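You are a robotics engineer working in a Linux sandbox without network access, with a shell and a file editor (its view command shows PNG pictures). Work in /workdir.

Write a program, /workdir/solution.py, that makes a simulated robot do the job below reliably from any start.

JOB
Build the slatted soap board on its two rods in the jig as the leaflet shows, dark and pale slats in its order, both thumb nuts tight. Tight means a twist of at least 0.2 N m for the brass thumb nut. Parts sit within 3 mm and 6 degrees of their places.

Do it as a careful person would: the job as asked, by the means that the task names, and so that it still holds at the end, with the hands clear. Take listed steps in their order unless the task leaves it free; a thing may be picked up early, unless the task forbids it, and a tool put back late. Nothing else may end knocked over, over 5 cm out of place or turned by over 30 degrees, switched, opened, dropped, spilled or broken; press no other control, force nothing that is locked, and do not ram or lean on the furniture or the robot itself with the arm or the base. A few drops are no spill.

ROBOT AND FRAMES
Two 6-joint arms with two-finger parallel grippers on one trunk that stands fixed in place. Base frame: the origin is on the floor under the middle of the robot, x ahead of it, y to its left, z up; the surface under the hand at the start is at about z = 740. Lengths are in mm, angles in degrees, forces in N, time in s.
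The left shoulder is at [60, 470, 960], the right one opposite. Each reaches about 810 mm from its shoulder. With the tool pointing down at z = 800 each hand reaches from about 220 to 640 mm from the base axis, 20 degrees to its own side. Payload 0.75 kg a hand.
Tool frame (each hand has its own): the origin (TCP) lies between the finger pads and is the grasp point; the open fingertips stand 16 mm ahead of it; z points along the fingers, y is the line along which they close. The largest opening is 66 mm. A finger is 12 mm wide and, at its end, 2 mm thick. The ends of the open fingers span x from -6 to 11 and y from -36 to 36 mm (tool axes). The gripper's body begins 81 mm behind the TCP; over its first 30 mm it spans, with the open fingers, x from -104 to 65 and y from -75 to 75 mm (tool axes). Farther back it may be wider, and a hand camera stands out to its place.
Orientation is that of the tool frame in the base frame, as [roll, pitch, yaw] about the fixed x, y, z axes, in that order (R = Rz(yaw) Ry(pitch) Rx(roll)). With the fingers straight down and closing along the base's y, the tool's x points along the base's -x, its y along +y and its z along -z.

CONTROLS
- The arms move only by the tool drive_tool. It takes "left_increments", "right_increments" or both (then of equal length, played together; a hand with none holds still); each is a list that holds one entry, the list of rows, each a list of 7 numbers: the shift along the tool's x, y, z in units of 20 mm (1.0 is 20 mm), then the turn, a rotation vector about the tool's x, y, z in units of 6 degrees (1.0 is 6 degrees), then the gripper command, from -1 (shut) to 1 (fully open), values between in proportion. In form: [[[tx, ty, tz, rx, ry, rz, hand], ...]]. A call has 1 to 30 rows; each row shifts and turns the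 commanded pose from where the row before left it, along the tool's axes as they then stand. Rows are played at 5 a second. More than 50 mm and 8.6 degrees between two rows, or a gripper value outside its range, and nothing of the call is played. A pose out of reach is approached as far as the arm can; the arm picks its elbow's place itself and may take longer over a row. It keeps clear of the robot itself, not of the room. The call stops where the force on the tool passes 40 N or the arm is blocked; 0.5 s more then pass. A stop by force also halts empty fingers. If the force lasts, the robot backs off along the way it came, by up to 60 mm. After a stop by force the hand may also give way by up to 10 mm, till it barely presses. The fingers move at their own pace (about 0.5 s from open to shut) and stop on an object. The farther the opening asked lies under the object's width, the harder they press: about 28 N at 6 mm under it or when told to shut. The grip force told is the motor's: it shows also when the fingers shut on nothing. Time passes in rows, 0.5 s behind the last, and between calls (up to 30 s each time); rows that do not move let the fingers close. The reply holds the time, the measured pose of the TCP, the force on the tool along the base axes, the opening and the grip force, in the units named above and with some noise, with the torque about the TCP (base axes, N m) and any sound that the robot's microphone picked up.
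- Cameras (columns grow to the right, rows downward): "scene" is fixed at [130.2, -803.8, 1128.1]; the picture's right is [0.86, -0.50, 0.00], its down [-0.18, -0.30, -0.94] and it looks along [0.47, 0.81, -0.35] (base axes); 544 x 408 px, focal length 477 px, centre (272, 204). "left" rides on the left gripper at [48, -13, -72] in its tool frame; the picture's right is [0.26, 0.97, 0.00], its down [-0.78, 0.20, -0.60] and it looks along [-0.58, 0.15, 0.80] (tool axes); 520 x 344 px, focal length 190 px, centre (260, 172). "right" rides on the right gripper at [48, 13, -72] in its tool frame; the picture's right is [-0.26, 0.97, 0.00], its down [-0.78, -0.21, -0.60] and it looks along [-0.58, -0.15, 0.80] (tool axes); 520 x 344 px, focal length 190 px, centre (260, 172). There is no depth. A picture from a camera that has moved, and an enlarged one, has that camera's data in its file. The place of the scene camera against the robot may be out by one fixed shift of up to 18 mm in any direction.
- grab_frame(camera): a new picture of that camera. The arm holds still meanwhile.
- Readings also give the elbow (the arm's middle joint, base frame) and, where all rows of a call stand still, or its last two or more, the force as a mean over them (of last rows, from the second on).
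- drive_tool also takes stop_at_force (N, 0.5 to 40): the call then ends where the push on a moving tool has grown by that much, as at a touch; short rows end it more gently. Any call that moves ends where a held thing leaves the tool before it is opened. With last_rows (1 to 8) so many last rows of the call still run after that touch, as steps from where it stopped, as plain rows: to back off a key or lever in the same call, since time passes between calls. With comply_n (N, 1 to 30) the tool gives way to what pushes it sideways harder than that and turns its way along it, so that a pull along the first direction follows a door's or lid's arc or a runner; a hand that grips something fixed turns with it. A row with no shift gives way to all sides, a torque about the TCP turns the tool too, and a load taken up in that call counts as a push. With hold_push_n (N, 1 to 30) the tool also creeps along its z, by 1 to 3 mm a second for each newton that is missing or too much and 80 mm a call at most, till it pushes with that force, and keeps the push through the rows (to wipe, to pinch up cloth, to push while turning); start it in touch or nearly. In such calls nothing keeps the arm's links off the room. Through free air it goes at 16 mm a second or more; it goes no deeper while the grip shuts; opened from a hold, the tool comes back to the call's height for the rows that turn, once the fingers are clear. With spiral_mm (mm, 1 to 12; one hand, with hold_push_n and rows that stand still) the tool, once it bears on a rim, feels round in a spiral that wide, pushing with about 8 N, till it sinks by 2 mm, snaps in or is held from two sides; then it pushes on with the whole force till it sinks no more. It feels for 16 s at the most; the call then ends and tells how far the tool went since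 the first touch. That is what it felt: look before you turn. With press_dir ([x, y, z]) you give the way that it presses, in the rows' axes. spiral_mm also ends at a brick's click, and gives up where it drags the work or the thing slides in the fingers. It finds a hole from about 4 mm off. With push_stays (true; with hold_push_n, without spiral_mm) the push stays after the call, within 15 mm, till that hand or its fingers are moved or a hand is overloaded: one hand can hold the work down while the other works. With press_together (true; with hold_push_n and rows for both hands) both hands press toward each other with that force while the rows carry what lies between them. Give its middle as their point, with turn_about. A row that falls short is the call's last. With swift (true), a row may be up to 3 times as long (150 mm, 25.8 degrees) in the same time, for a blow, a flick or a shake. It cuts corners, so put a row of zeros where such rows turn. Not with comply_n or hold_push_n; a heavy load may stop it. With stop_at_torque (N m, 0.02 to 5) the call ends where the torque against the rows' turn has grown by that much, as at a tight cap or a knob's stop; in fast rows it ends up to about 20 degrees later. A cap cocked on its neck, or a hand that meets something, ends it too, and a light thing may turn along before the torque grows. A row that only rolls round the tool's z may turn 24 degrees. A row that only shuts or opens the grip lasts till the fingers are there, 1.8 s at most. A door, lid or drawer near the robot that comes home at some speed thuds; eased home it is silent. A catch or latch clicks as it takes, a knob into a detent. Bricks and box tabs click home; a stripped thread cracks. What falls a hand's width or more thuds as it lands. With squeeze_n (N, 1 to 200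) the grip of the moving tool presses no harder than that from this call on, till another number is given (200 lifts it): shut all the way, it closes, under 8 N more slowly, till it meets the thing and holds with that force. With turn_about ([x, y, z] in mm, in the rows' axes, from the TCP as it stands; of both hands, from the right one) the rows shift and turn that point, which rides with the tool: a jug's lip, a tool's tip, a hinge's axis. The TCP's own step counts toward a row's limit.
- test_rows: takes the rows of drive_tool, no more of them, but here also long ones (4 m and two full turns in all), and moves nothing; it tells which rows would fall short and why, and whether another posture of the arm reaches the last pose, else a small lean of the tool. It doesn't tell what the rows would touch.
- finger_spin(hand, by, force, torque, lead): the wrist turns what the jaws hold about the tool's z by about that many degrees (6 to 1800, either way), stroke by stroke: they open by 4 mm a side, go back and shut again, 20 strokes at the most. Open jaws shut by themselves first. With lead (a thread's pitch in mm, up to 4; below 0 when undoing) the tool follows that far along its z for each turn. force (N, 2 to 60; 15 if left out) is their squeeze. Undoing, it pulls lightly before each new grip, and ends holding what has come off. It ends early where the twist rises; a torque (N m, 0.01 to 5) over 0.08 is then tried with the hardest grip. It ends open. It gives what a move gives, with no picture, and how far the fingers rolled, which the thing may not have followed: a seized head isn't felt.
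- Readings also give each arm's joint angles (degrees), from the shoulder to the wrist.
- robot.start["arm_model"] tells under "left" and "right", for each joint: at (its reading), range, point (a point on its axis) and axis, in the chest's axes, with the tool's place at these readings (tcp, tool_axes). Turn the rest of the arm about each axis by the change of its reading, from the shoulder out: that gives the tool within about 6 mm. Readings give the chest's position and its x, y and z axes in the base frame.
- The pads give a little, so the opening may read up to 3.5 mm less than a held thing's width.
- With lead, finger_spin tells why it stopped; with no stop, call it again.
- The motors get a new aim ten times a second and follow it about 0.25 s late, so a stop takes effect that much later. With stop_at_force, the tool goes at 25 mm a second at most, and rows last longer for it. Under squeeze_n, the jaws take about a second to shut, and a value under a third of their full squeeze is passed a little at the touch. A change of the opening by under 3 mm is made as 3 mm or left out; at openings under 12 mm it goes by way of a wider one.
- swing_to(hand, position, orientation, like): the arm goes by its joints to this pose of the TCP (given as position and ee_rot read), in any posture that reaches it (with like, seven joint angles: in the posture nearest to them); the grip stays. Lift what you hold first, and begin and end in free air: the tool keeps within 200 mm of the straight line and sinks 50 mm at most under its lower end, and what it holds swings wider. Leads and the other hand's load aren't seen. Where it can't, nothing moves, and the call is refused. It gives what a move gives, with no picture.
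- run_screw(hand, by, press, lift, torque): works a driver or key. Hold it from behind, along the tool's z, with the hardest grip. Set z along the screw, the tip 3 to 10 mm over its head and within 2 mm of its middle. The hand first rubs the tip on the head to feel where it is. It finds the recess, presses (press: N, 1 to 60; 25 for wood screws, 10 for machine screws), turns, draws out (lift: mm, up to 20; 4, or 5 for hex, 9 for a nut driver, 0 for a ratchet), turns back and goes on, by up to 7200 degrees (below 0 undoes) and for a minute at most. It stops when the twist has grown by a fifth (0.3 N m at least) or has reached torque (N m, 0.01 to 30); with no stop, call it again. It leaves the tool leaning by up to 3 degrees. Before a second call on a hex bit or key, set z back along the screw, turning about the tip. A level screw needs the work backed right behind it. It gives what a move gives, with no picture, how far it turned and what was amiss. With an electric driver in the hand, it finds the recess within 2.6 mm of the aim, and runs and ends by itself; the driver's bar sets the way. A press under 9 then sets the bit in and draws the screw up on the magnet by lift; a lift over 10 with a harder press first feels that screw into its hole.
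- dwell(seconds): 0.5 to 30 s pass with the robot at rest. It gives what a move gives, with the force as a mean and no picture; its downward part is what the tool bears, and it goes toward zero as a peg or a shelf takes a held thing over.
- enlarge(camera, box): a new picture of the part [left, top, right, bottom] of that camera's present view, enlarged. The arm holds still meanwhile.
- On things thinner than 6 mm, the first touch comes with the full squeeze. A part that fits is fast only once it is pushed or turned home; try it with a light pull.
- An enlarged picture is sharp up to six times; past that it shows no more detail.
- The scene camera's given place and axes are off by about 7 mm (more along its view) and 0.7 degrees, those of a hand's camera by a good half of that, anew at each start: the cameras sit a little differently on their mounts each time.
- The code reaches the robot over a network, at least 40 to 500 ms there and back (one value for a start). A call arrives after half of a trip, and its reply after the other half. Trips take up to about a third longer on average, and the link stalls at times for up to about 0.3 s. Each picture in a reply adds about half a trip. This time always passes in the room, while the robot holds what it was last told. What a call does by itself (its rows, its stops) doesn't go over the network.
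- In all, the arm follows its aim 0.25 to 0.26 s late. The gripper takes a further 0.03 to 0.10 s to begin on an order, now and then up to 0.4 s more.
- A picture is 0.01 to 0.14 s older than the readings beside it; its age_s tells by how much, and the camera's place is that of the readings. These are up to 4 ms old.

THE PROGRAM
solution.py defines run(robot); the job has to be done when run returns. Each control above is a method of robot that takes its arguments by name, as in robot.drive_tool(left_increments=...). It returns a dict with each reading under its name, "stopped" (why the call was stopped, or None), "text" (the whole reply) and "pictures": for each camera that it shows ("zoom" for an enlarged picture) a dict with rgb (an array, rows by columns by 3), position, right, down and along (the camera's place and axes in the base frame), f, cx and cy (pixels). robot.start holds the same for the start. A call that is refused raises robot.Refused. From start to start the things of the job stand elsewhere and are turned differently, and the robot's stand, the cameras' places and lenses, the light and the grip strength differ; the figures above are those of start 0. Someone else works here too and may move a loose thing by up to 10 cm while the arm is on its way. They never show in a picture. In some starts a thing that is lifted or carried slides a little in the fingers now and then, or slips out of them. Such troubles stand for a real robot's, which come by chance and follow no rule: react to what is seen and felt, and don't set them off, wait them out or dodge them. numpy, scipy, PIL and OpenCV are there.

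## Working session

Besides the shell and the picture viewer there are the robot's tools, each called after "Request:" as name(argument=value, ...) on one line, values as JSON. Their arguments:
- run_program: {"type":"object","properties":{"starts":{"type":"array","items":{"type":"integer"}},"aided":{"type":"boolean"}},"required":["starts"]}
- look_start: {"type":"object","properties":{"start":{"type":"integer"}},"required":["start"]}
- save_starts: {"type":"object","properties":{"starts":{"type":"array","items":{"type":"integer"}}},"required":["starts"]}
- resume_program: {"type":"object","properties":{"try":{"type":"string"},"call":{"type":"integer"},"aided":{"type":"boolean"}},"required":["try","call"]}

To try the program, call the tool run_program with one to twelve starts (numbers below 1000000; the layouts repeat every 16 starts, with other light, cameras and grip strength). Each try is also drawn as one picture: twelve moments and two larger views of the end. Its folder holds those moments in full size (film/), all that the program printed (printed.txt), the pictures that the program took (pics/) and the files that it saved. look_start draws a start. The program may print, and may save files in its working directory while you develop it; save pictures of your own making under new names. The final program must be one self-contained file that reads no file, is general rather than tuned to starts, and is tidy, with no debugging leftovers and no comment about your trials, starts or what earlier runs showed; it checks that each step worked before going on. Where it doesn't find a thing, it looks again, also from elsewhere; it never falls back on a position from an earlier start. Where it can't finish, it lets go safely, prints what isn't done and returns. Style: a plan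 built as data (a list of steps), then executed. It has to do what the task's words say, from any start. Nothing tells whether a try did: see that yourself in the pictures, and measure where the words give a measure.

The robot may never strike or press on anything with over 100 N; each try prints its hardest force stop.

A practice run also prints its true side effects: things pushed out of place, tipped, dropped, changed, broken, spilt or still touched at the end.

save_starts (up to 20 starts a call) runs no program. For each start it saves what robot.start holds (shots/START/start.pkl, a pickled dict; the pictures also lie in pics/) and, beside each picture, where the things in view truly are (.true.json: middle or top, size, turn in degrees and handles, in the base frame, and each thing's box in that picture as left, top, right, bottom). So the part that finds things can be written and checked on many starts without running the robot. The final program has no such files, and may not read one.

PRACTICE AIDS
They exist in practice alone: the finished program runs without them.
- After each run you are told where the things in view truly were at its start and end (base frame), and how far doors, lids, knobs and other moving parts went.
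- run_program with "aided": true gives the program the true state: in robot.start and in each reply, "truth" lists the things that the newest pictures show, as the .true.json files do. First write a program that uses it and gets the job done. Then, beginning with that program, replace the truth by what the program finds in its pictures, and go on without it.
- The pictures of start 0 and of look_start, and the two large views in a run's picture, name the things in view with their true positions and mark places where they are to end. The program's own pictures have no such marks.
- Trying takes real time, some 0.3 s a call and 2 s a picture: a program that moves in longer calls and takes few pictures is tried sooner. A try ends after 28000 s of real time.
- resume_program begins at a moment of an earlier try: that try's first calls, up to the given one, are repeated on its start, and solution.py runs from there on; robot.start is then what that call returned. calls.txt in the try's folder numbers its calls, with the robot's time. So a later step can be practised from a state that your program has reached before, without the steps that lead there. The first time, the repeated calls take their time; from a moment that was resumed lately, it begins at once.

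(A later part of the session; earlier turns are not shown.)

```bash
cd /workdir; cat src/50_arm.py src/60_cell.py
```

```text
# ---------------------------------------------------------------------------------------------
# Moving an arm

OPEN = 66.0
PINCH = np.array([3.7, 0.0, 16.0])      # between the middles of the fingertips, tool frame


def row_between(a, b, opening):
    """The row of drive_tool that leads from one tool pose to another."""
    step = inverse(a) @ b
    return [*map(float, np.r_[step[:3, 3] / 20, turn_of(step[:3, :3]) / 6]),
            float(np.clip(opening / 33 - 1, -1, 1))]


class Arm:
    """One arm.  Its joints stick within a band about their command, which every move allows for."""

    SAG = np.array([0.0, 0.135, 0.18, 0.6, 0.0, 0.0])       # degrees for each N m
    FRICTION = np.array([0.1, 0.3, 0.2, 0.15, 0.1, 0.0])    # half of the band
    LOADED = np.array([0.0, 0.07, 0.0, 0.0, 0.0, 0.0])      # and its growth for each N m

    def __init__(self, cell, hand):
        self.cell, self.hand, self.calibration = cell, hand, cell.calibration
        self.q, self.opening, self.asked_opening = np.zeros(6), OPEN, OPEN
        self.command = None         # the commanded joint angles, where known
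        self.load, self.grip = None, None       # the held part and its pose in the tool's frame
        self.band = np.column_stack([np.zeros(6), self.FRICTION])
        self.band_cover = np.tile(np.diag([0.2, 0.15]) ** 2, (6, 1, 1))

    def read(self, reply):
        self.q, self.opening = read_joints(self.hand, reply), reply[self.hand + "_opening"]
        self.carry_load()

    def carry_load(self):
        if self.load:
            self.load.frame = self.tool() @ self.grip

    def tool(self, q=None):
        return self.calibration.tool(self.hand, self.q if q is None else q)

    def joints(self, tool, like=None):
        """Postures for tool poses, with the wrist bent like in a given one, else the handier way."""
        return self.calibration.joints(self.hand, tool, self.q if like is None else like, like is not None)

    def aim(self, q, way=0.0):
        """The command that brings the joints to q when they move in the given senses."""
        torque = gravity_torque(self.hand, q)
        return (q - self.SAG * torque - self.band[:, 0]
                + (self.band[:, 1] + self.LOADED * np.abs(torque)) * way)

    def learn_band(self, goal, way):
        """Corrects the band of each joint that has just moved by how far it missed its goal."""
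        self.band_cover[:, 0, 0] += 0.05 ** 2
        for j in np.flatnonzero(way):
            slope, cover = np.array([1.0, -way[j]]), self.band_cover[j]
            gain = cover @ slope / (slope @ cover @ slope + 0.1 ** 2)
            self.band[j] += gain * np.clip(self.q[j] - goal[j], -1.0, 1.0)
            self.band_cover[j] = cover - np.outer(gain, slope @ cover)

    def take_command(self):
        """Sets the command anew, to where the arm stands."""
        command = self.aim(self.q)
        tool = forward(self.hand, command)
        angles = Rotation.from_matrix(tool[:3, :3]).as_euler("xyz", degrees=True)
        self.cell.call("swing_to", hand=self.hand, position=tool[:3, 3].tolist(),
                       orientation=angles.tolist(),
                       like=np.insert(command * JOINT_SIGN[self.hand], 2, 0.0).tolist())
        self.command = command

    def play(self, commands, openings=None, **options):
        """Plays joint commands, one a row; returns why the robot stopped, if it did."""
        rows, limit = [], np.array([2.4, 1.4]) * (3 if options.get("swift") else 1)
        for k, command in enumerate(commands):
            if openings is not None:
                self.asked_opening = openings[k]
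            for parts in range(1, 200):
                tools = forward(self.hand, np.linspace(self.command, command, parts + 1))
                new = [row_between(a, b, self.asked_opening) for a, b in zip(tools, tools[1:])]
                if np.all(np.linalg.norm(np.reshape(np.array(new)[:, :6], (-1, 2, 3)), axis=2) < limit):
                    break
            rows, self.command = rows + new, command
        for first in range(0, len(rows), 30):
            reply = self.cell.call("drive_tool", **options,
                                   **{self.hand + "_increments": [rows[first:first + 30]]})
            if reply["stopped"]:
                self.command = None
                return reply["stopped"]
        return None

    def lengths(self, path):
        """The way along a path to each of its postures, with turns counted as mm too."""
        tools = forward(self.hand, path)
        turns = np.linalg.norm(turn_of(np.swapaxes(tools[:-1, :3, :3], 1, 2) @ tools[1:, :3, :3]), axis=1)
        steps = np.max([np.linalg.norm(np.diff(tools[:, :3, 3], axis=0), axis=1), 5.5 * turns,
                        3.0 * np.abs(np.diff(path, axis=0)).max(1)], axis=0)
        return np.r_[0, np.cumsum(steps + 1e-6)]

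    def paced(self, path, pace):
        """Postures along a path, one a row, at up to pace mm a row and slower at both ends."""
        along = self.lengths(path)
        count = int(np.ceil(along[-1] / pace + (0.9 if along[-1] > pace / 2 else 0)))
        speed = np.minimum(np.minimum(np.arange(count), np.arange(count)[::-1]) + 1.0, 2.0)
        stations = np.cumsum(speed) / speed.sum() * along[-1]
        return np.column_stack([np.interp(stations, along, joint) for joint in path.T])

    def follow(self, path, pace=40.0, opening=None, free=True, rest=2, **options):
        """Moves through postures and comes to rest; free tells that nothing is in the way."""
        if self.command is None:
            self.take_command()
        postures = self.paced(np.vstack([self.q, path]), pace)
        turning, way, commands = self.q, np.zeros(6), []
        for q in postures:
            way = np.where(np.abs(q - turning) > 0.04, np.sign(q - turning), way)
            turning = np.where((np.abs(q - turning) > 0.04) | (way * (q - turning) > 0), q, turning)
            commands.append(self.aim(q, way))
        if opening is not None:
            self.asked_opening = opening
        stopped = self.play(commands + commands[-1:] * rest + [self.aim(postures[-1])], **options)
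        if free and not stopped:
            self.learn_band(postures[-1], way)
        return stopped

    def line(self, goal, start=None):
        """Postures on the straight way to a tool pose, from a posture or from the present one."""
        near = self.q if start is None else start
        start = self.tool(near)
        step = np.r_[goal[:3, 3] - start[:3, 3], turn_of(goal[:3, :3] @ start[:3, :3].T)]
        count = int(np.linalg.norm(step[:3]) / 6 + np.linalg.norm(step[3:]) / 3) + 1
        tools = np.array([nudged(start, step * (k + 1) / count) for k in range(count)])
        path = self.joints(tools, near)
        if joint_rooms(path).min() < -7 or np.abs(np.diff([near, *path], axis=0)).max() > 25:
            raise Trouble(f"the {self.hand} arm does not reach that far")
        return path

    def climbs(self, q):
        """Ways to leave a posture: as it is and, where the arm can, straight up a bit or over the rods."""
        tool = self.tool(q)
        paths = [self.joints(pose(np.linspace(0, rise, 10)[:, None] * Z) @ tool, q)
                 for rise in (60, ROD_TOP + 45 - tool[2, 3]) if rise >= 60]
        return [q[None]] + [path for path in paths if np.isfinite(effort(path))]

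    def go(self, path, pace=20.0, **options):
        """Follows a path on which the arm should not be stopped."""
        stopped = self.follow(path, pace, **options)
        if stopped:
            raise Trouble(f"the {self.hand} arm was stopped: {stopped}")

    def put(self, frame, pace=20.0, **options):
        """Takes the load straight to a pose."""
        self.go(self.line(frame @ inverse(self.grip)), pace, **options)

    def settle(self, goal, point, tolerance, tries=4, **options):
        """Goes to a tool pose, and again until a point in the tool's frame is near enough."""
        for _ in range(tries):
            self.go(self.line(goal), **options)
            miss = carry(self.tool(), point) - carry(goal, point)
            if np.hypot(miss[0], miss[1]) < tolerance and abs(miss[2]) < 1.5 * tolerance + 0.5:
                break

    def set_jaws(self, opening, **options):
        """Opens or shuts the fingers with the arm at rest."""
        if self.command is None:
            self.take_command()
        self.play([self.aim(self.q)], [opening], **options)


# ---------------------------------------------------------------------------------------------
# Keeping clear


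def beads(a, b, radius, step):
    """Spheres in a row, each as a centre and a radius."""
    count = int(np.linalg.norm(np.subtract(b, a)) / step) + 2
    return np.column_stack([np.linspace(a, b, count), np.full(count, radius)])


def hand_spheres(hand, opening):
    """Spheres that stand for the gripper, in the tool's frame, with a little air about its body."""
    camera = [57.0, 15.0 if hand == "right" else -15.0, -85.0]
    rows = [beads([x, -63, -89], [x, 63, -89], 17, 14) for x in (-9, 9)]
    rows += [beads([-22, 0, -98], [22, 0, -98], 15, 14), beads([-8, 0, -120], [-8, 0, -200], 34, 20),
             beads([25, 0, -92], camera, 7, 8), [[*camera, 14.0]]]
    rows += [beads([-70, y, -128], [-99, y, -112], 19, 14) for y in (-8, 8)]
    for side in (-1, 1):
        for k in range(len(FINGER) - 1):
            upper, lower = finger_corners(opening, side, [k, k + 1]).reshape(2, 4, 3)
            rows += [beads(a, b, 1.5 * k, 5 + 4 * k) for a, b in zip(upper, lower)]
            rows += [beads(upper[2:].mean(0), lower[2:].mean(0), 1.5 * k, 5 + 4 * k)]
    return np.vstack(rows)


def part_spheres(part):
    """Spheres that stand for a held part, in its own frame."""
    if part.kind == "slat":
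        return np.vstack([beads([-122, y, 0], [122, y, 0], 9, 9) for y in (-3.5, 3.5)])
    if part.kind == "handle":
        return np.vstack([beads([a[0], y, a[1] - 1], [b[0], y, b[1] - 1], 2, 6) for y in (-7, 7)
                          for a, b in zip(HANDLE_LINE, HANDLE_LINE[1:])])
    radius, half = ROUND[part.kind]
    return np.column_stack([edge_ring(0 * Z, radius - half, ANY, ANY, 8)[:, :3], np.full(8, half)])


def upright_box(low, high):
    return pose((np.array(low, float) + high) / 2), (np.array(high, float) - low) / 2


def distances(points, radii, boxes):
    """For each set of spheres, the least distance to any of the boxes."""
    least = np.full(points.shape[0], 60.0)
    low, high = points.min((0, 1)) - radii.max() - 60, points.max((0, 1)) + radii.max() + 60
    for frame, half in boxes:
        extent = np.abs(frame[:3, :3]) @ half
        if np.all(frame[:3, 3] + extent > low) and np.all(frame[:3, 3] - extent < high):
            beyond = np.abs((points - frame[:3, 3]) @ frame[:3, :3]) - half
            outside = np.maximum(beyond, 0)
            gap = np.sqrt(np.einsum("ijk,ijk->ij", outside, outside)) + np.minimum(beyond.max(-1), 0)
            least = np.minimum(least, (gap - radii).min(1))
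    return least


def effort(q):
    """How awkward rows of postures are: near a joint's limit, a straight wrist or a stretched elbow.

    It is infinite for a row that the arm cannot follow.
    """
    rooms, steps = joint_rooms(q), np.abs(np.diff(q, axis=-2, prepend=q[..., :1, :])).max(-1)
    tight = np.maximum(1 - rooms / [15, 10, 22, 25, 18, 20], 0) ** 2 @ [1, 1, 3, 1, 2, 1]
    return np.where((rooms.min((-1, -2)) > 0) & (steps.max(-1) < 60),
                    tight.max(-1) + steps.sum(-1) / 200, np.inf)


def arch(start, goal, lift):
    """Postures from one to another, with the shoulder raised by some degrees on the way."""
    share = np.linspace(0, 1, int(np.abs(goal - start).max() / 2.5) + 8)[:, None]
    if not lift:
        return start + (goal - start) * share
    path = start + (goal - start) * np.clip((share - 0.14) / 0.72, 0, 1)
    top = max(min(start[1], goal[1]) - lift + 8, JOINT_LOW[1])
    raised = np.clip(path[:, 1] - lift, JOINT_LOW[1], top)
    path[:, 1] += np.clip(np.minimum(share, 1 - share)[:, 0] / 0.28, 0, 1) * (raised - path[:, 1])
    return path


def detours(start, goal, count=120):
    """Paths from one posture to another by way of two chance ones near them."""
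    chance = np.random.default_rng(2)
    for _ in range(count):
        aside = chance.normal([0, -8, 0, 0, 0, 0], [7, 5, 8, 10, 10, 10], (2, 6))
        first, second = np.clip([start, goal] + aside, JOINT_LOW, JOINT_HIGH)
        yield np.vstack([arch(start, first, 0), arch(first, second, chance.choice([0, 12, 25])),
                         arch(second, goal, 0)])


# ---------------------------------------------------------------------------------------------
# The workplace

SURVEY = {"right": [(-40, -260), (-205, -250), (-190, -30), (5, -20)],
          "left": [(-30, 300), (-200, 310), (-90, 440)]}
SURVEY_HEIGHT = 1040.0
PARKING = {"right": (-60.0, -400.0, 980.0), "left": (-60.0, 380.0, 980.0)}


class Cell:
    """The robot and all that is known of its workplace."""

    def __init__(self, robot):
        self.robot, self.calibration = robot, Calibration(robot.start)
        self.arms = {hand: Arm(self, hand) for hand in SHOULDER}
        self.loose, self.stack, self.views = [], [], {}
        for hand in ("right", "left"):
            self.arms[hand].read(robot.start)
            self.interpret(hand, robot.start["pictures"][hand])

    def call(self, name, **arguments):
        try:
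            reply = getattr(self.robot, name)(**arguments)
        except self.robot.Refused as refusal:
            raise Trouble(f"{name} was refused: {refusal}") from refusal
        if "left_position" in reply:
            self.reply = reply
            for arm in self.arms.values():
                arm.read(reply)
        return reply

    # --- What is where

    def rod_boxes(self):
        return [upright_box([-ROD_RADIUS, y - ROD_RADIUS, MAT_Z], [ROD_RADIUS, y + ROD_RADIUS, ROD_TOP])
                for y in ROD_Y.values()]

    def jig_boxes(self):
        return [upright_box([-RAIL[0], -RAIL[1], MAT_Z], [*RAIL, JIG_TOP]),
                upright_box([-STOP[0], -STOP[2], MAT_Z], [STOP[0], STOP[2], JIG_TOP]),
                upright_box([-SLAT[1], -SLAT[0], MAT_Z], [SLAT[1], SLAT[0], MAT_Z + 2 * SLAT[2]])]

    def stack_boxes(self):
        return [box for part in self.stack for box in part.boxes()]

    def room_boxes(self):
        """The table, the mat, the leaflet and the robot's own stand."""
        stand, half = upright_box([-300, -700, 0], [STAND_FRONT, 700, STAND_TOP])
        return [upright_box([TABLE_FRONT, -900, 680], [700, 900, TABLE_Z]),
                upright_box([*MAT_LOW, 700], [*MAT_HIGH, MAT_Z]),
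                (pose([LEAFLET_FRONT, 0, TABLE_Z], spin(1, 12)) @ pose([60, 10, 160]),
                 np.array([60.0, 250.0, 160.0])),
                (inverse(self.calibration.jig()) @ stand, half)]

    def arm_boxes(self, arm):
        """Boxes about an arm's hand, forearm and load."""
        tool, opening = arm.tool(), arm.opening / 2 + 22
        points = carry(inverse(self.calibration.jig()), linkage(arm.hand, arm.q)[0])
        along = unit(points[3] - points[2])
        across = unit(np.cross(along, Z))
        boxes = [(pose(points[2:4].mean(0), np.column_stack([along, across, np.cross(along, across)])),
                  np.array([FOREARM / 2 + 30, 38, 38]))]
        for low, high in (([-28, -opening, -78], [29, opening, 16]), ([-25, -77, -104], [70, 77, -72]),
                          ([-116, -30, -200], [35, 30, -95])):
            frame, half = upright_box(low, high)
            boxes.append((tool @ frame, half))
        return boxes + (arm.load.boxes() if arm.load else [])

    def obstacles(self, arm, skip=(), alone=False):
        """All that an arm can hit; alone leaves out the other arm, which can make way."""
        loose = [(frame, half + [1.5, 1.5, 0]) for part in self.loose if part not in skip
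                 for frame, half in part.boxes()]
        other = [(frame, half + 12) for frame, half in self.arm_boxes(self.arms[OTHER[arm.hand]])]
        return (self.room_boxes() + self.jig_boxes() + self.rod_boxes() + self.stack_boxes() + loose
                + ([] if alone else other))

    def clearance(self, arm, q, opening, boxes, load=False):
        """Least distance of the arm in each posture, with or without its load, from the boxes."""
        tools, spheres = arm.tool(q), hand_spheres(arm.hand, opening)
        if load and arm.load:
            held = part_spheres(arm.load)
            spheres = np.vstack([spheres, np.column_stack([carry(arm.grip, held[:, :3]), held[:, 3]])])
        joints = carry(inverse(self.calibration.jig()), linkage(arm.hand, q)[0])
        forearm = np.linspace(joints[:, 2], joints[:, 3], 8, axis=1)
        return distances(np.hstack([carry(tools, spheres[:, :3]), forearm]),
                         np.r_[spheres[:, 3], np.full(8, 38.0)], boxes)

    # --- Looking

    def landmarks(self, eye):
        slats = [MAT_Z] + [part.centre[2] - SLAT[2] for part in self.stack if part.kind == "slat"]
        low = np.array([-SLAT[1], -SLAT[0], MAT_Z])
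        base = box_outline(low, -low * [1, 1, 0] + (MAT_Z + 2 * SLAT[2]) * Z, eye, WOOD, NOT_WOOD,
                           (0, 1), 3, 4, False)
        return [(mat_edges(eye), np.inf), (jig_edges(eye), 16.0)] + [(base, 20.0)] * (len(slats) == 1)

    def cover_up(self, picture):
        """Mask of what may stand before the landmarks."""
        arm = self.arms[picture.hand]
        boxes = self.arm_boxes(self.arms[OTHER[arm.hand]]) + self.rod_boxes()
        mask = boxes_outline(picture, boxes, 2)
        for part in self.loose + self.stack + [arm.load] * bool(arm.load):
            mask |= part.outline(picture, 3)
        return mask

    def interpret(self, hand, data):
        arm, picture = self.arms[hand], Picture(data, hand, self.calibration.gains[hand])
        self.calibration.absorb(picture, arm.q, arm.opening, self.landmarks, self.cover_up)
        arm.q = picture.q
        arm.carry_load()
        picture.hidden |= boxes_outline(picture, self.arm_boxes(self.arms[OTHER[hand]])[:4])
        return picture

    def view(self, hand):
        """A stand-in for the picture that a hand's camera would take now."""
        picture = Picture(self.robot.start["pictures"][hand])
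        picture.camera = self.arms[hand].tool() @ self.calibration.mount(hand)
        return picture

    def look(self, hand, at=None, zoom=3.0):
        """A picture from a hand's camera, enlarged about a point if one is given."""
        if at is None:
            return self.interpret(hand, self.call("grab_frame", camera=hand)["pictures"][hand])
        whole = self.view(hand)
        size = np.round(whole.size / zoom)
        corner = np.clip(np.round(whole.project(at) - size / 2), 0, whole.size - size)
        box = [int(value) for value in (*corner, *(corner + size))]
        return self.interpret(hand, self.call("enlarge", camera=hand, box=box)["pictures"]["zoom"])

    def gaze(self, hand, points, whole=True, tip=None):
        """Pictures of a hand's camera: the whole view and enlarged ones of those points that it shows.

        If the last of them shows the tip of the given rod, that sharpens the calibration.
        """
        pictures, view = [self.look(hand)] if whole else [], self.view(hand)
        for point in points:
            if view.local(point)[2] > 30 and view.shows(view.project(point), 12):
                zoom = np.clip(np.linalg.norm(view.local(point)) / 38, 3.0, 6.0)
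                pictures.append(self.look(hand, point, zoom))
        if tip is not None and len(pictures) > whole:
            seen = find_tip(pictures[-1], tip)
            if seen is not None and np.linalg.norm(seen - tip) < 2.5:
                self.calibration.pin(pictures[-1], seen, tip)
                self.arms[hand].carry_load()
        for picture in pictures:
            picture.camera = pictures[-1].camera
        return pictures

    # --- Getting about

    def choose(self, arm, tools, cost, opening, boxes, air, load=False):
        """The cheapest row of tool poses that the arm can follow with enough air.

        Returns its index and its first posture, or None.
        """
        q = np.concatenate([arm.joints(tools, way * np.ones(6)) for way in (1, -1)])
        cost = np.tile(cost, 2) + effort(q) + np.nan_to_num(np.abs(q[:, 0] - arm.q).max(-1)) / 150
        order = np.argsort(cost)[:min(np.isfinite(cost).sum(), 800)]
        for first in range(0, len(order), 20):
            batch = order[first:first + 20]
            gaps = self.clearance(arm, q[batch].reshape(-1, 6), opening, boxes, load)
            clear = batch[np.all(gaps.reshape(len(batch), -1) > air, axis=1)]
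            if len(clear):
                return clear[0] % len(tools), q[clear[0], 0]
        return None

    def travel(self, arm, goal, opening=None, lead=(), pace=44.0):
        """Takes the arm to a posture, after the lead, over all that stands in the way."""
        start = lead[-1] if len(lead) else arm.q
        boxes, wide = self.obstacles(arm), max(arm.opening, opening or 0)
        paths = [np.vstack([up, arch(up[-1], down[-1], lift), down[::-1]])
                 for up in arm.climbs(start) for down in arm.climbs(goal)
                 for lift in (0, 5, 10, 16, 24, 34, 45)]
        paths.sort(key=lambda path: arm.lengths(path)[-1])
        ends, best = self.clearance(arm, np.array([start, goal]), wide, boxes, True), (-np.inf, None)
        for path in chain(paths, detours(start, goal)):
            along = arm.lengths(path)
            needed = np.minimum(np.minimum(ends[0] - 1 + along / 4, ends[1] - 1 + (along[-1] - along) / 4), 14)
            spare = np.min(self.clearance(arm, path, wide, boxes, True) - needed)
            best = max(best, (spare, path), key=lambda option: option[0])
            if spare >= 0:
                break
        if best[0] < -8:
            raise Trouble(f"no free way for the {arm.hand} arm")
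        arm.go(np.vstack([*lead, best[1]]), pace, opening=opening)

    def hover(self, arm, point, heading, opening=None):
        """Puts the fingertips at about a point, with the camera looking down."""
        options = np.array([(heading + aside, tilt, rise) for aside in range(-75, 76, 15)
                            for tilt in (20, 28, 36, 44) for rise in (0, 30)])
        tools = pose(point + options[:, 2:] * Z, leaning(options[:, 0], options[:, 1])) @ pose(-PINCH)
        cost = ((options[:, 0] - heading) / 40) ** 2 + ((options[:, 1] - 36) / 14) ** 2 + options[:, 2] / 30
        best = self.choose(arm, tools[:, None], cost, OPEN, self.obstacles(arm), 12.0, True)
        if best is None:
            raise Trouble(f"the {arm.hand} arm cannot hover there")
        self.travel(arm, best[1], opening)

    def park(self, hand):
        if self.arms[hand].tool()[1, 3] / PARKING[hand][1] < 0.8:
            self.hover(self.arms[hand], np.array(PARKING[hand]), 0)

    def make_way(self, arm, tools):
        """Parks the other arm if it is near any of the tool poses that this one is to take."""
        other = self.arms[OTHER[arm.hand]]
        side = np.sign(PARKING[other.hand][1])
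        if side * other.tool()[1, 3] < max(side * tool[1, 3] for tool in tools) + 220:
            self.park(other.hand)

    def survey(self, hands=("left", "right")):
        """Looks over the mat with the given hands and lists the loose parts anew."""
        for hand in hands:
            self.park(OTHER[hand])
            self.views[hand] = []
            for x, y in SURVEY[hand]:
                self.hover(self.arms[hand], np.array([x, y, SURVEY_HEIGHT - 98]), 0, OPEN)
                self.views[hand].append(self.look(hand))
        pictures = [picture for views in self.views.values() for picture in views]
        self.loose = find_parts(pictures, self.jig_boxes() + self.rod_boxes() + self.stack_boxes())
```

```bash
cd /workdir; cat src/70_plans.py src/80_skills.py
```

```text
# ---------------------------------------------------------------------------------------------
# Planning how a part is taken and where it goes

HOVER, ENTRY = 30.0, 7.0        # heights over a lying part and over the tip of a rod
FINGER_GAP = {"spacer": 1.3, "nut": 3.5, "slat": 2.0, "handle": 21.0}   # over the part's underside


def symmetries(kind, step=15, flips=True):
    """Turns that leave a part looking the same."""
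    turns = spin(2, np.arange(0, 360, step if kind in ROUND else 180))
    if kind == "spacer" and flips:
        turns = np.concatenate([turns, spin(0, 180) @ turns])
    return pose(rotation=turns)


def grasp_styles(kind):
    """Poses of the tool in a part's frame, and how much each of them is disliked."""
    if kind in ROUND:
        tilt, rise = combinations(range(-78, 79, 4), (0, 2.5))
        along = 4.4 * np.sin(np.radians(tilt))
        cost = np.minimum(((tilt - 38) / 14) ** 2, 1.5 + np.abs(np.abs(tilt) - 38) / 15) + rise
    elif kind == "slat":
        tilt, along = combinations(range(-56, 57, 4), (-116, -108, -100, -50, 0))
        rise, cost = 0.0, ((tilt - 36) / 25) ** 2 + np.abs(along + 108) / 25
    else:
        tilt, along = combinations(range(-56, 57, 4), (-18, 0, 18))
        rise, cost = 0.0, ((tilt - 32) / 25) ** 2 + np.abs(along - np.sign(tilt) * 6) / 40
    height = UNDERSIDE[kind] + FINGER_GAP[kind] + rise + 4.75 * np.abs(np.sin(np.radians(tilt)))
    return pose(np.column_stack([along, 0 * along, height]), leaning(0, tilt)) @ pose(-PINCH), cost


def drawn_back(tool, distance=HOVER):
    """Tool poses raised as steeply as they can be without going along the line of the grip."""
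    across = tool[..., :3, 1]
    return shifted(tool, distance * unit(Z - across[..., 2:] * across))


def stroke_courses(seat):
    """Rows of a nut's poses along one stroke, clockwise from above; long strokes cost less."""
    heading, stroke = combinations(range(0, 360, 10), (130, 110, 90, 70, 55, 40, 30))
    turns = spin(2, heading[:, None] + stroke[:, None] * np.linspace(0.5, -0.5, 7))
    return seat @ pose(rotation=turns), 120 / stroke


def threading_courses(kind, seat):
    """Rows of a part's poses from over the rods to where it is let go; low ones cost less."""
    entry = ROD_TOP + ENTRY - seat[2, 3] - UNDERSIDE[kind]
    if kind == "nut":
        return stroke_courses(shifted(seat, (entry - ENTRY) * Z))
    turned = seat @ symmetries(kind, 10, flips=False)
    drops = [drop for drop in (2, 15, 30, 45, 60) if drop < max(entry - 30, 3)]
    return (np.concatenate([pose(np.linspace(entry, drop, 3)[:, None] * Z) @ turned[:, None]
                            for drop in drops]), np.repeat(drops, len(turned)) / 20)


def resting_courses(kind, spot):
    """Rows of poses that put a part down on the mat; a round one may lean, for it falls flat."""
    if kind in ROUND:
        heading, lean = combinations(range(0, 360, 15), range(-40, 41, 10))
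        radius, half = ROUND[kind]
        rise = radius * np.abs(np.sin(np.radians(lean))) + half * (np.cos(np.radians(lean)) - 1)
        low = shifted(spot @ pose(rotation=spin(2, heading) @ spin(1, lean)), (rise[:, None] + 2) * Z)
    else:
        lean, low = np.zeros(2), shifted(spot @ symmetries(kind), 2 * Z)
    return np.stack([shifted(low, HOVER * Z), low], 1), (lean / 25) ** 2


@dataclass
class Move:
    """How an arm takes a part, and the poses through which it leads the part at the end."""
    arm: Arm
    part: Part
    taken: np.ndarray               # the part's frame, turned by one of its symmetries
    style: np.ndarray               # the tool in that frame
    opening: float
    approach: np.ndarray            # the arm's posture over the part
    course: np.ndarray
    arrival: np.ndarray             # the arm's posture at the start of the course
    cost: float


def rough_effort(arm, tools):
    """Effort of rows of tool poses with the better of the wrist's two bends, uncalibrated."""
    tools = arm.calibration.jig() @ tools
    return np.minimum(*(effort(backward(arm.hand, tools, way * np.ones(6), True)) for way in (1, -1)))


def plan_move(cell, arm, part, courses, course_costs):
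    """The best way for an arm to take a part and lead it along one of the courses, or None."""
    styles, style_costs = grasp_styles(part.kind)
    frames = part.frame @ symmetries(part.kind)
    tools = frames[:, None] @ styles
    tools = np.stack([drawn_back(tools), tools, drawn_back(tools, 90)], 2)
    taking = rough_effort(arm, tools) + style_costs + 2 * np.abs(tools[:, :, 0, 2, 1])
    if np.isinf(taking).all():
        return None
    leaving = rough_effort(arm, courses @ styles[:, None, None]) + course_costs
    least = taking + leaving.min(1)
    order = np.argsort(least, axis=None)[:min(np.isfinite(least).sum(), 600)]
    boxes, ends, best = cell.obstacles(arm, [part], alone=True), {}, None
    for k, j in zip(*np.unravel_index(order, least.shape)):
        if best and least[k, j] > best.cost - 0.3:
            break
        if ends.get(j, 0) is None:
            continue
        for air, gaps in ((14, [12, 0.5, 12]), (8, [4, 0.5, 4])):
            start = cell.choose(arm, tools[k, j][None], [0.0], part.width + air, boxes, gaps)
            if start:
                break
        else:
            continue
        if j not in ends:
            ends[j] = cell.choose(arm, courses @ styles[j], course_costs, part.width + 8, boxes, 1.5)
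        if ends[j]:
            cost = taking[k, j] + leaving[j, ends[j][0]] + (14 - air) / 6
            if best is None or cost < best.cost:
                best = Move(arm, part, frames[k], styles[j], part.width + air, start[1],
                            courses[ends[j][0]], ends[j][1], cost)
    return best


def plan_threading(cell, part, seat):
    """The better of the two arms' ways to take a part straight to its seat, or None."""
    courses = threading_courses(part.kind, seat)
    moves = [plan_move(cell, arm, part, *courses) for arm in cell.arms.values()]
    return min(filter(None, moves), key=lambda move: move.cost, default=None)


def free_spots(cell, part):
    """The part as it would lie at free places of the mat, the nearest to the robot's middle first."""
    headings = (0,) if part.kind in ROUND else range(0, 180, 30)
    x, y, heading = combinations(range(-160, 100, 25), range(-320, 390, 25), headings)
    frames = pose(np.column_stack([x, y, 0 * x + MAT_Z - UNDERSIDE[part.kind]]), spin(2, heading))
    spheres = part_spheres(part)
    points = carry(frames, spheres[:, :3])
    boxes = cell.jig_boxes() + [box for other in cell.loose if other is not part for box in other.boxes()]
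    free = ((distances(points, spheres[:, 3], boxes) > 24)
            & np.all((points[..., :2] > MAT_LOW + 20) & (points[..., :2] < MAT_HIGH - 20), (1, 2)))
    middle = carry(inverse(cell.calibration.jig()), [380.0, 0.0, MAT_Z])
    spots = []
    for frame in sorted(frames[free], key=lambda frame: np.linalg.norm((frame[:3, 3] - middle) * [2, 1, 0])):
        if all(np.linalg.norm(frame - spot.frame, axis=0) @ [80, 0, 0, 1] > 55 for spot in spots):
            spots.append(Part(part.kind, frame, part.shade))
    return spots


def plan_shift(cell, part, seat):
    """A way to lay a part down at a place from which it can be taken to its seat, or None."""
    for spot in free_spots(cell, part)[:14]:
        courses = resting_courses(part.kind, spot.frame)
        moves = [plan_move(cell, arm, part, *courses) for arm in cell.arms.values()]
        if any(moves) and plan_threading(cell, spot, seat):
            return min(filter(None, moves), key=lambda move: move.cost)
    return None


# ---------------------------------------------------------------------------------------------
# Taking, threading and letting go

SUNK = ROD_TOP - 3.5            # a hole lower than this has gone over the tip
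GRIP_PLAY = {"spacer": (2.0, 0.5, 1.5, 1.0, 5.0, 0.1), "nut": (2.0, 0.5, 1.5, 1.0, 2.0, 0.1),
             "slat": (3.0, 0.8, 2.0, 0.7, 2.5, 0.8), "handle": (3.0, 0.8, 2.0, 3.0, 3.0, 1.2)}


class Missing(Trouble):
    """A part is not where it was."""


class Reconsider(Trouble):
    """A part lies otherwise than was thought, so its grasp has to be planned anew."""


def tip_under(hole):
    return np.array([0.0, np.sign(hole[1]) * HOLE_AT, ROD_TOP])


def holds(arm):
    """Whether the fingers stand as wide as the load."""
    return arm.load is not None and -4.5 < arm.opening - arm.load.width < 2.0


def check_hold(arm):
    if not holds(arm):
        raise Missing(f"the {arm.load.kind} is not between the fingers")


def measure_grip(arm, pictures):
    """Finds how the load lies in the fingers."""
    part = arm.load
    check_hold(arm)
    lever = np.eye(6)
    lever[:3, 3:] = np.radians(np.cross(np.eye(3), -carry(inverse(arm.grip), PINCH))).T
    cover = lever @ np.diag(np.square(GRIP_PLAY[part.kind])) @ lever.T
    frame, share = fit_part(part, pictures, cover, tries=4)
    if share < 0.6:
        frame, share = fit_part(part, pictures, 6 * cover, tries=12)
    if share < 0.45:
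        raise Trouble(f"the {part.kind} in the hand cannot be made out")
    part.frame, arm.grip = frame, inverse(arm.tool()) @ frame


def take(cell, move):
    """Looks closely at a part and grips it."""
    arm, part = move.arm, move.part
    cell.make_way(arm, [move.taken @ move.style, move.course[0] @ move.style])
    cell.travel(arm, move.approach, move.opening)
    marks = [part.centre] if part.kind in ROUND else carry(part.frame, [[-HOLE_AT, 0, 5], [HOLE_AT, 0, 5]])
    pictures = cell.gaze(arm.hand, marks)
    if settle_part(part, pictures, 2.5) < 0.5:
        raise Missing(f"the {part.kind} is not where it was")
    frames = part.frame @ symmetries(part.kind, 2)
    taken = frames[np.linalg.norm((frames - move.taken)[:, :3, :3], axis=(1, 2)).argmin()]
    tool = taken @ move.style
    if (angle_between(taken[:3, 2], move.taken[:3, 2]) > 10 or cell.clearance(
            arm, arm.joints(tool[None], arm.q), move.opening, cell.obstacles(arm, [part])).min() < -1.5):
        raise Reconsider(f"the {part.kind} lies otherwise")
    if np.linalg.norm((drawn_back(tool) - arm.tool())[:3, 3]) > 6:
        arm.go(arm.line(drawn_back(tool, 20)))
    arm.settle(tool, PINCH, 1.3, tries=3)
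    arm.set_jaws(0.0)
    cell.loose.remove(part)
    middle = carry(inverse(arm.tool()), carry(taken, carry(move.style, PINCH) * [1, 0, 1]))
    arm.load, arm.grip = part, shifted(inverse(arm.tool()) @ taken, -middle[1] * Y)
    check_hold(arm)


def lift(arm, height=35.0):
    """Postures that raise the tool straight up."""
    return arm.line(shifted(arm.tool(), height * Z))


def let_go(arm):
    """Opens the fingers and draws them back."""
    arm.set_jaws(arm.load.width + 9)
    arm.load = None
    back = arm.tool()[:3, 2] * -42 + 8 * Z
    arm.go(arm.line(shifted(arm.tool(), back)), 25.0, free=False)


def shift(cell, move):
    """Lays the held part down on the mat."""
    arm, part = move.arm, move.part
    cell.travel(arm, arm.joints(move.course[0] @ inverse(arm.grip), move.arrival), lead=lift(arm))
    measure_grip(arm, cell.gaze(arm.hand, [carry(arm.tool(), PINCH)]))
    arm.put(move.course[-1], free=False)
    let_go(arm)
    cell.loose.append(part)
    if settle_part(part, cell.gaze(arm.hand, [part.centre]), 4.0) < 0.5:
        raise Missing(f"the {part.kind} did not stay where it was laid")


def line_up(cell, move):
    """Holds the load beside the tips of the rods, where the cameras see both."""
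    arm, part, entry = move.arm, move.part, move.course[0]
    camera_side = np.sign(cell.calibration.mount(arm.hand)[1, 3] * move.style[1, 1])
    aside = [-part.width / 2 - 13, 0, 2] if part.kind in ROUND else [-12, -camera_side * (part.width / 2 + 11), 4]
    stage = shifted(entry @ pose(aside), max(0.0, ROD_TOP + ENTRY - carry(entry, part.own_holes())[0, 2]) * Z)
    lead = lift(arm) if part.centre[2] < MAT_Z + 30 else ()
    if part.kind not in ROUND:
        cell.park(OTHER[arm.hand])
    cell.travel(arm, arm.joints(stage @ inverse(arm.grip), move.arrival), lead=lead)
    check_hold(arm)
    holes = part.holes()
    first = int(np.argmin(holes @ arm.tool()[:3, 2]))
    watchers = [(arm.hand, first)]
    if part.kind not in ROUND:
        tip = tip_under(holes[1 - first])
        cell.hover(cell.arms[OTHER[arm.hand]], tip * [1, 1.25, 1] + 65 * Z, -90 * np.sign(tip[1]), OPEN)
        watchers.append((OTHER[arm.hand], 1 - first))
    pictures = []
    for hand, hole in watchers:
        tip = tip_under(holes[hole])
        pictures += cell.gaze(hand, [0.6 * (holes[hole] + HEIGHT[part.kind] * Z) + 0.4 * tip], tip=tip)
    measure_grip(arm, pictures)
    return watchers


def watch(cell, arm, watchers):
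    """Measures the grip anew, from close views of the holes."""
    tops = arm.load.holes() + HEIGHT[arm.load.kind] * Z
    measure_grip(arm, [picture for hand, hole in watchers
                       for picture in cell.gaze(hand, [tops[hole]], whole=False)])


def with_holes_at(part, entry, heights):
    """The pose of a part in line with the rods, with its holes so high over their tips."""
    holes = part.own_holes()
    slope = np.degrees(np.arcsin((heights[0] - heights[-1]) / (2 * HOLE_AT)))
    frame = entry @ pose(rotation=spin(1, slope))
    return shifted(frame, carry(entry, holes.mean(0)) * [1, 1, 0] + (ROD_TOP + np.mean(heights)) * Z
                   - carry(frame, holes.mean(0)))


def enter(cell, move, watchers, hole, over, under):
    """Sets one hole of the load over its rod's tip and lowers it, until it goes on."""
    arm, part, entry = move.arm, move.part, move.course[0]
    alone = hole == watchers[0][1]
    for aside in ((0, 0), (0, 0), (0, 1.3), (0, -1.3)):
        aside = entry[:3, :2] @ aside
        high, low = (shifted(with_holes_at(part, entry, heights), aside) for heights in (over, under))
        arm.settle(high @ inverse(arm.grip), carry(arm.grip, part.own_holes()[hole]), 0.8, free=alone)
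        arm.put(low, 8.0, free=False)
        if not alone or part.holes()[hole, 2] < SUNK:
            watch(cell, arm, watchers)
        miss = part.holes()[hole] - tip_under(part.holes()[hole])
        if part.holes()[hole, 2] < SUNK and np.hypot(miss[0], miss[1]) < 4:
            return
        arm.put(shifted(part.frame, (over[hole] - miss[2]) * Z) if alone else high, free=False)
    raise Trouble(f"the {part.kind} does not go on the rod")


def thread(cell, move):
    """Puts the held spacer, slat or handle on the rods, leads it down and lets it go."""
    arm, part = move.arm, move.part
    watchers = line_up(cell, move)
    first = watchers[0][1]
    if part.kind in ROUND:
        enter(cell, move, watchers, first, [4.0], [-8.0])
    else:
        order = 1 - 2 * first
        enter(cell, move, watchers, first, [4.0, 16.0][::order], [-7.0, 5.0][::order])
        enter(cell, move, watchers, 1 - first, [-7.0, 5.0][::order], [-7.5, -7.5])
    arm.put(move.course[-1], 22.0, free=False)
    let_go(arm)
    return watchers
```

```bash
cd /workdir; cat dev/e3.py dev/logrobot.py dev/mk.py dev/ed.py
```

```text
def job(R):
    c=Cell(R); c.survey(); print('survey',R.t,[(k,sum(p.kind==k for p in c.loose)) for k in('slat','handle','nut','spacer')])
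    def best(kind,seat,shade=''):
        mv=[plan_threading(c,p,seat) for p in c.loose if p.kind==kind and p.shade==shade]
        return min(filter(None,mv),key=lambda m:m.cost)
    z=766
    for kind,shade,seat in [('spacer','',pose([0,-95,z+5])),('spacer','',pose([0,95,z+5])),('slat','pale',pose([0,0,z+19],spin(2,90)))]:
        mv=best(kind,seat,shade); take(c,mv); w=thread(c,mv); part=mv.part
        P=[p for h,k in w for p in c.gaze(h,[carry(seat@inverse(seat)@pose(seat[:3,3],mv.course[-1][:3,:3]),part.own_holes()[k])+HEIGHT[kind]*Z])]
        part.frame=pose(seat[:3,3],mv.course[-1][:3,:3]); f,sh=fit_part(part,P,np.diag([1.5,1.5,3,2,2,.5])**2); print('seated',R.t,sh,f[:3,3]-seat[:3,3]); c.stack.append(part)
    checkpoint(c,'slat')
    seat=pose([0,-95,916.5]); mv=best('nut',seat); take(c,mv); arm=mv.arm; part=mv.part; line_up(c,mv); checkpoint(c,'nut',mv)
    nut_test(c,mv)

def nut_test(c,mv):
    arm=mv.arm; part=mv.part; R=c.robot
    e=mv.course[0]
    def say(t): print(t,R.t,part.holes()[0]-[0,-95,915],'F',c.reply['right_contact_force'],'T',c.reply['right_wrist_torque'],arm.opening)
    arm.settle(with_holes_at(part,e,[4.])@inverse(arm.grip),carry(arm.grip,part.own_holes()[0]),.7); say('over')
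    arm.put(with_holes_at(part,e,[-5.]),8,free=False); say('down'); watch(c,arm,[('right',0)]); say('seen')
    c.call('enlarge',camera='scene',box=scene_box(c,[0,-95,915]))
    half=angle_between(e[:3,0],mv.course[3][:3,0]); g=arm.grip
    def arc(a,b,z): return arm.joints(with_holes_at(part,mv.course[3],[z])@pose(rotation=spin(2,np.linspace(a,b,30)))@inverse(g),arm.q)
    for k in range(4):
        print(arm.follow(arc(half,-half,-4.-k*.3),40,free=False,stop_at_torque=.3)); say('turned')
        c.call('enlarge',camera='scene',box=scene_box(c,[0,-95,915]))
        zz=part.holes()[0,2]-915; arm.set_jaws(38); arm.load=None; c.gaze('right',[part.centre],whole=False)
        arm.follow(arc(-half,half,zz),40); c.gaze('right',[part.centre],whole=False); arm.set_jaws(0); arm.load=part; arm.carry_load(); say('shut')
        if not holds(arm): break
    arm.put(shifted(part.frame,8*Z),8,free=False); say('pull'); c.call('enlarge',camera='scene',box=scene_box(c,[0,-95,915]))
    let_go(arm)
run=guarded(job)


import pickle, time, traceback
np.set_printoptions(precision=2, suppress=True, linewidth=170)
class Logged:
    def __init__(s, robot):
        s.r=robot; s.start=robot.start; s.Refused=robot.Refused; s.log=[]; s.n=0; s.t=0; s.truth=None; s.notes=[]
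    def __getattr__(s, name):
        def f(**k):
            s.n+=1
            r=getattr(s.r,name)(**k); s.t=r.get('time_s',s.t); s.truth=r.get('truth',s.truth)
            s.log.append((name,k,{a:b for a,b in r.items() if a not in('pictures',)}))
            return r
        return f
    def save(s): pickle.dump((s.log,s.notes),open('log.pkl','wb'))
BAND=[]
_lb=Arm.learn_band
def _learn(self,goal,way):
    BAND.append((self.hand,goal.copy(),way.copy(),self.q.copy(),self.aim(goal,way),self.load.kind if self.load else None)); _lb(self,goal,way)
Arm.learn_band=_learn
PICS=[]
_it=Cell.interpret
def _interp(self,hand,data):
    p=_it(self,hand,data); a=self.arms[hand]
    PICS.append(dict(n=self.robot.n,hand=hand,camera=p.camera.copy(),tool=p.tool.copy(),q=p.q.copy(),opening=a.opening,counts=p.counts,state=self.calibration.state.copy(),load=(a.load.kind,a.grip.copy()) if a.load else None,gains=self.calibration.gains[hand]))
    return p
Cell.interpret=_interp
def guarded(job):
    def run(robot):
        R=Logged(robot)
        try: job(R)
        except Exception: print(traceback.format_exc()[-900:])
        R.save(); pickle.dump((BAND,PICS),open('band.pkl','wb')); print('end t',R.t,'calls',R.n)
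    return run
VERBOSE=True
CUR=[None]
def say(*a):
    if VERBOSE: print('%.0f'%CUR[0].t,*a)
def checkpoint(c,name,*more):
    R=c.robot; c.robot=None
    pickle.dump((c,more,R.start,R.n),open(f'ck_{name}.pkl','wb')); c.robot=R; print('CK',name,'call',R.n,'t',R.t)
def restore(R,path):
    c,more,start,n=pickle.load(open(path,'rb')); R.start=start; R.n=n; c.robot=R; return (c,*more)
def scene_box(c,point,zoom=6):
    p=Picture(c.robot.start['pictures']['scene']); x=p.project(carry(c.calibration.jig(),point)); size=np.round(p.size/zoom)
    lo=np.clip(np.round(x-size/2),0,p.size-size); return [int(v) for v in (*lo,*(lo+size))]
_init=Logged.__init__
def _init2(s,robot): _init(s,robot); CUR[0]=s
Logged.__init__=_init2
_mg=measure_grip
def measure_grip(arm,pictures):
    f=arm.load.frame.copy(); _mg(arm,pictures); d=inverse(f)@arm.load.frame
    say('  grip',arm.load.kind,'%.2f'%SHARE[0],d[:3,3].round(1),turn_of(d[:3,:3]).round(1),'holes',np.round([h-tip_under(h) for h in arm.load.holes()],1).tolist())
SHARE=[0]
_fp=fit_part
def fit_part(*a,**k):
    f,s=_fp(*a,**k); SHARE[0]=s; return f,s
_st=Arm.settle
def _settle(self,goal,point,tol,*a,**k):
    n=CUR[0].n; _st(self,goal,point,tol,*a,**k); say('  settle',CUR[0].n-n,(carry(self.tool(),point)-carry(goal,point)).round(1))
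Arm.settle=_settle
_pin=Calibration.pin
def _pin2(self,picture,seen,true): say('  pin',picture.hand,(seen-true)[:2].round(1)); _pin(self,picture,seen,true)
Calibration.pin=_pin2
_take=take
def take(cell,move):
    c0=move.part.centre.copy(); t=np.degrees(np.arctan2(move.style[0,2],-move.style[2,2]))
    say('take',move.part.kind,move.arm.hand,c0.round(),'tilt %.0f cost %.1f'%(t,move.cost)); _take(cell,move); say('  held %.1f'%move.arm.opening,(move.part.centre-c0).round(1))
import glob,sys
def build(extra=()):
    return ''.join(open(f).read() for f in sorted(glob.glob('/workdir/src/[0-9]*.py')))+''.join(open(f).read() for f in extra)
if __name__=='__main__':
    open('/workdir/dev/S.py','w').write(build())
    open('/workdir/solution.py','w').write(build(sys.argv[1:]))
import glob
def _f(k): return glob.glob(f'/workdir/src/{k}*.py')[0]
def rep(k,*pairs):
    p=_f(k); s=open(p).read()
    for a,b in zip(pairs[::2],pairs[1::2]):
        if a not in s: print('NOT FOUND in',k,':',a[:70]); continue
        s=s.replace(a,b)
    open(p,'w').write(s)
def between(k,a,b,new):
    p=_f(k); s=open(p).read(); i=s.index(a); j=s.index(b,i+1) if b else len(s)
    open(p,'w').write(s[:i]+new+s[j:])
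```

```bash
cd /workdir/dev; python3 mk.py logrobot.py e3.py; ls ../runs | tail -8
```

```text
007_start4
007_start6
007_start7
007_start8
008_start3
009_start0
009_start11
009_start8
```

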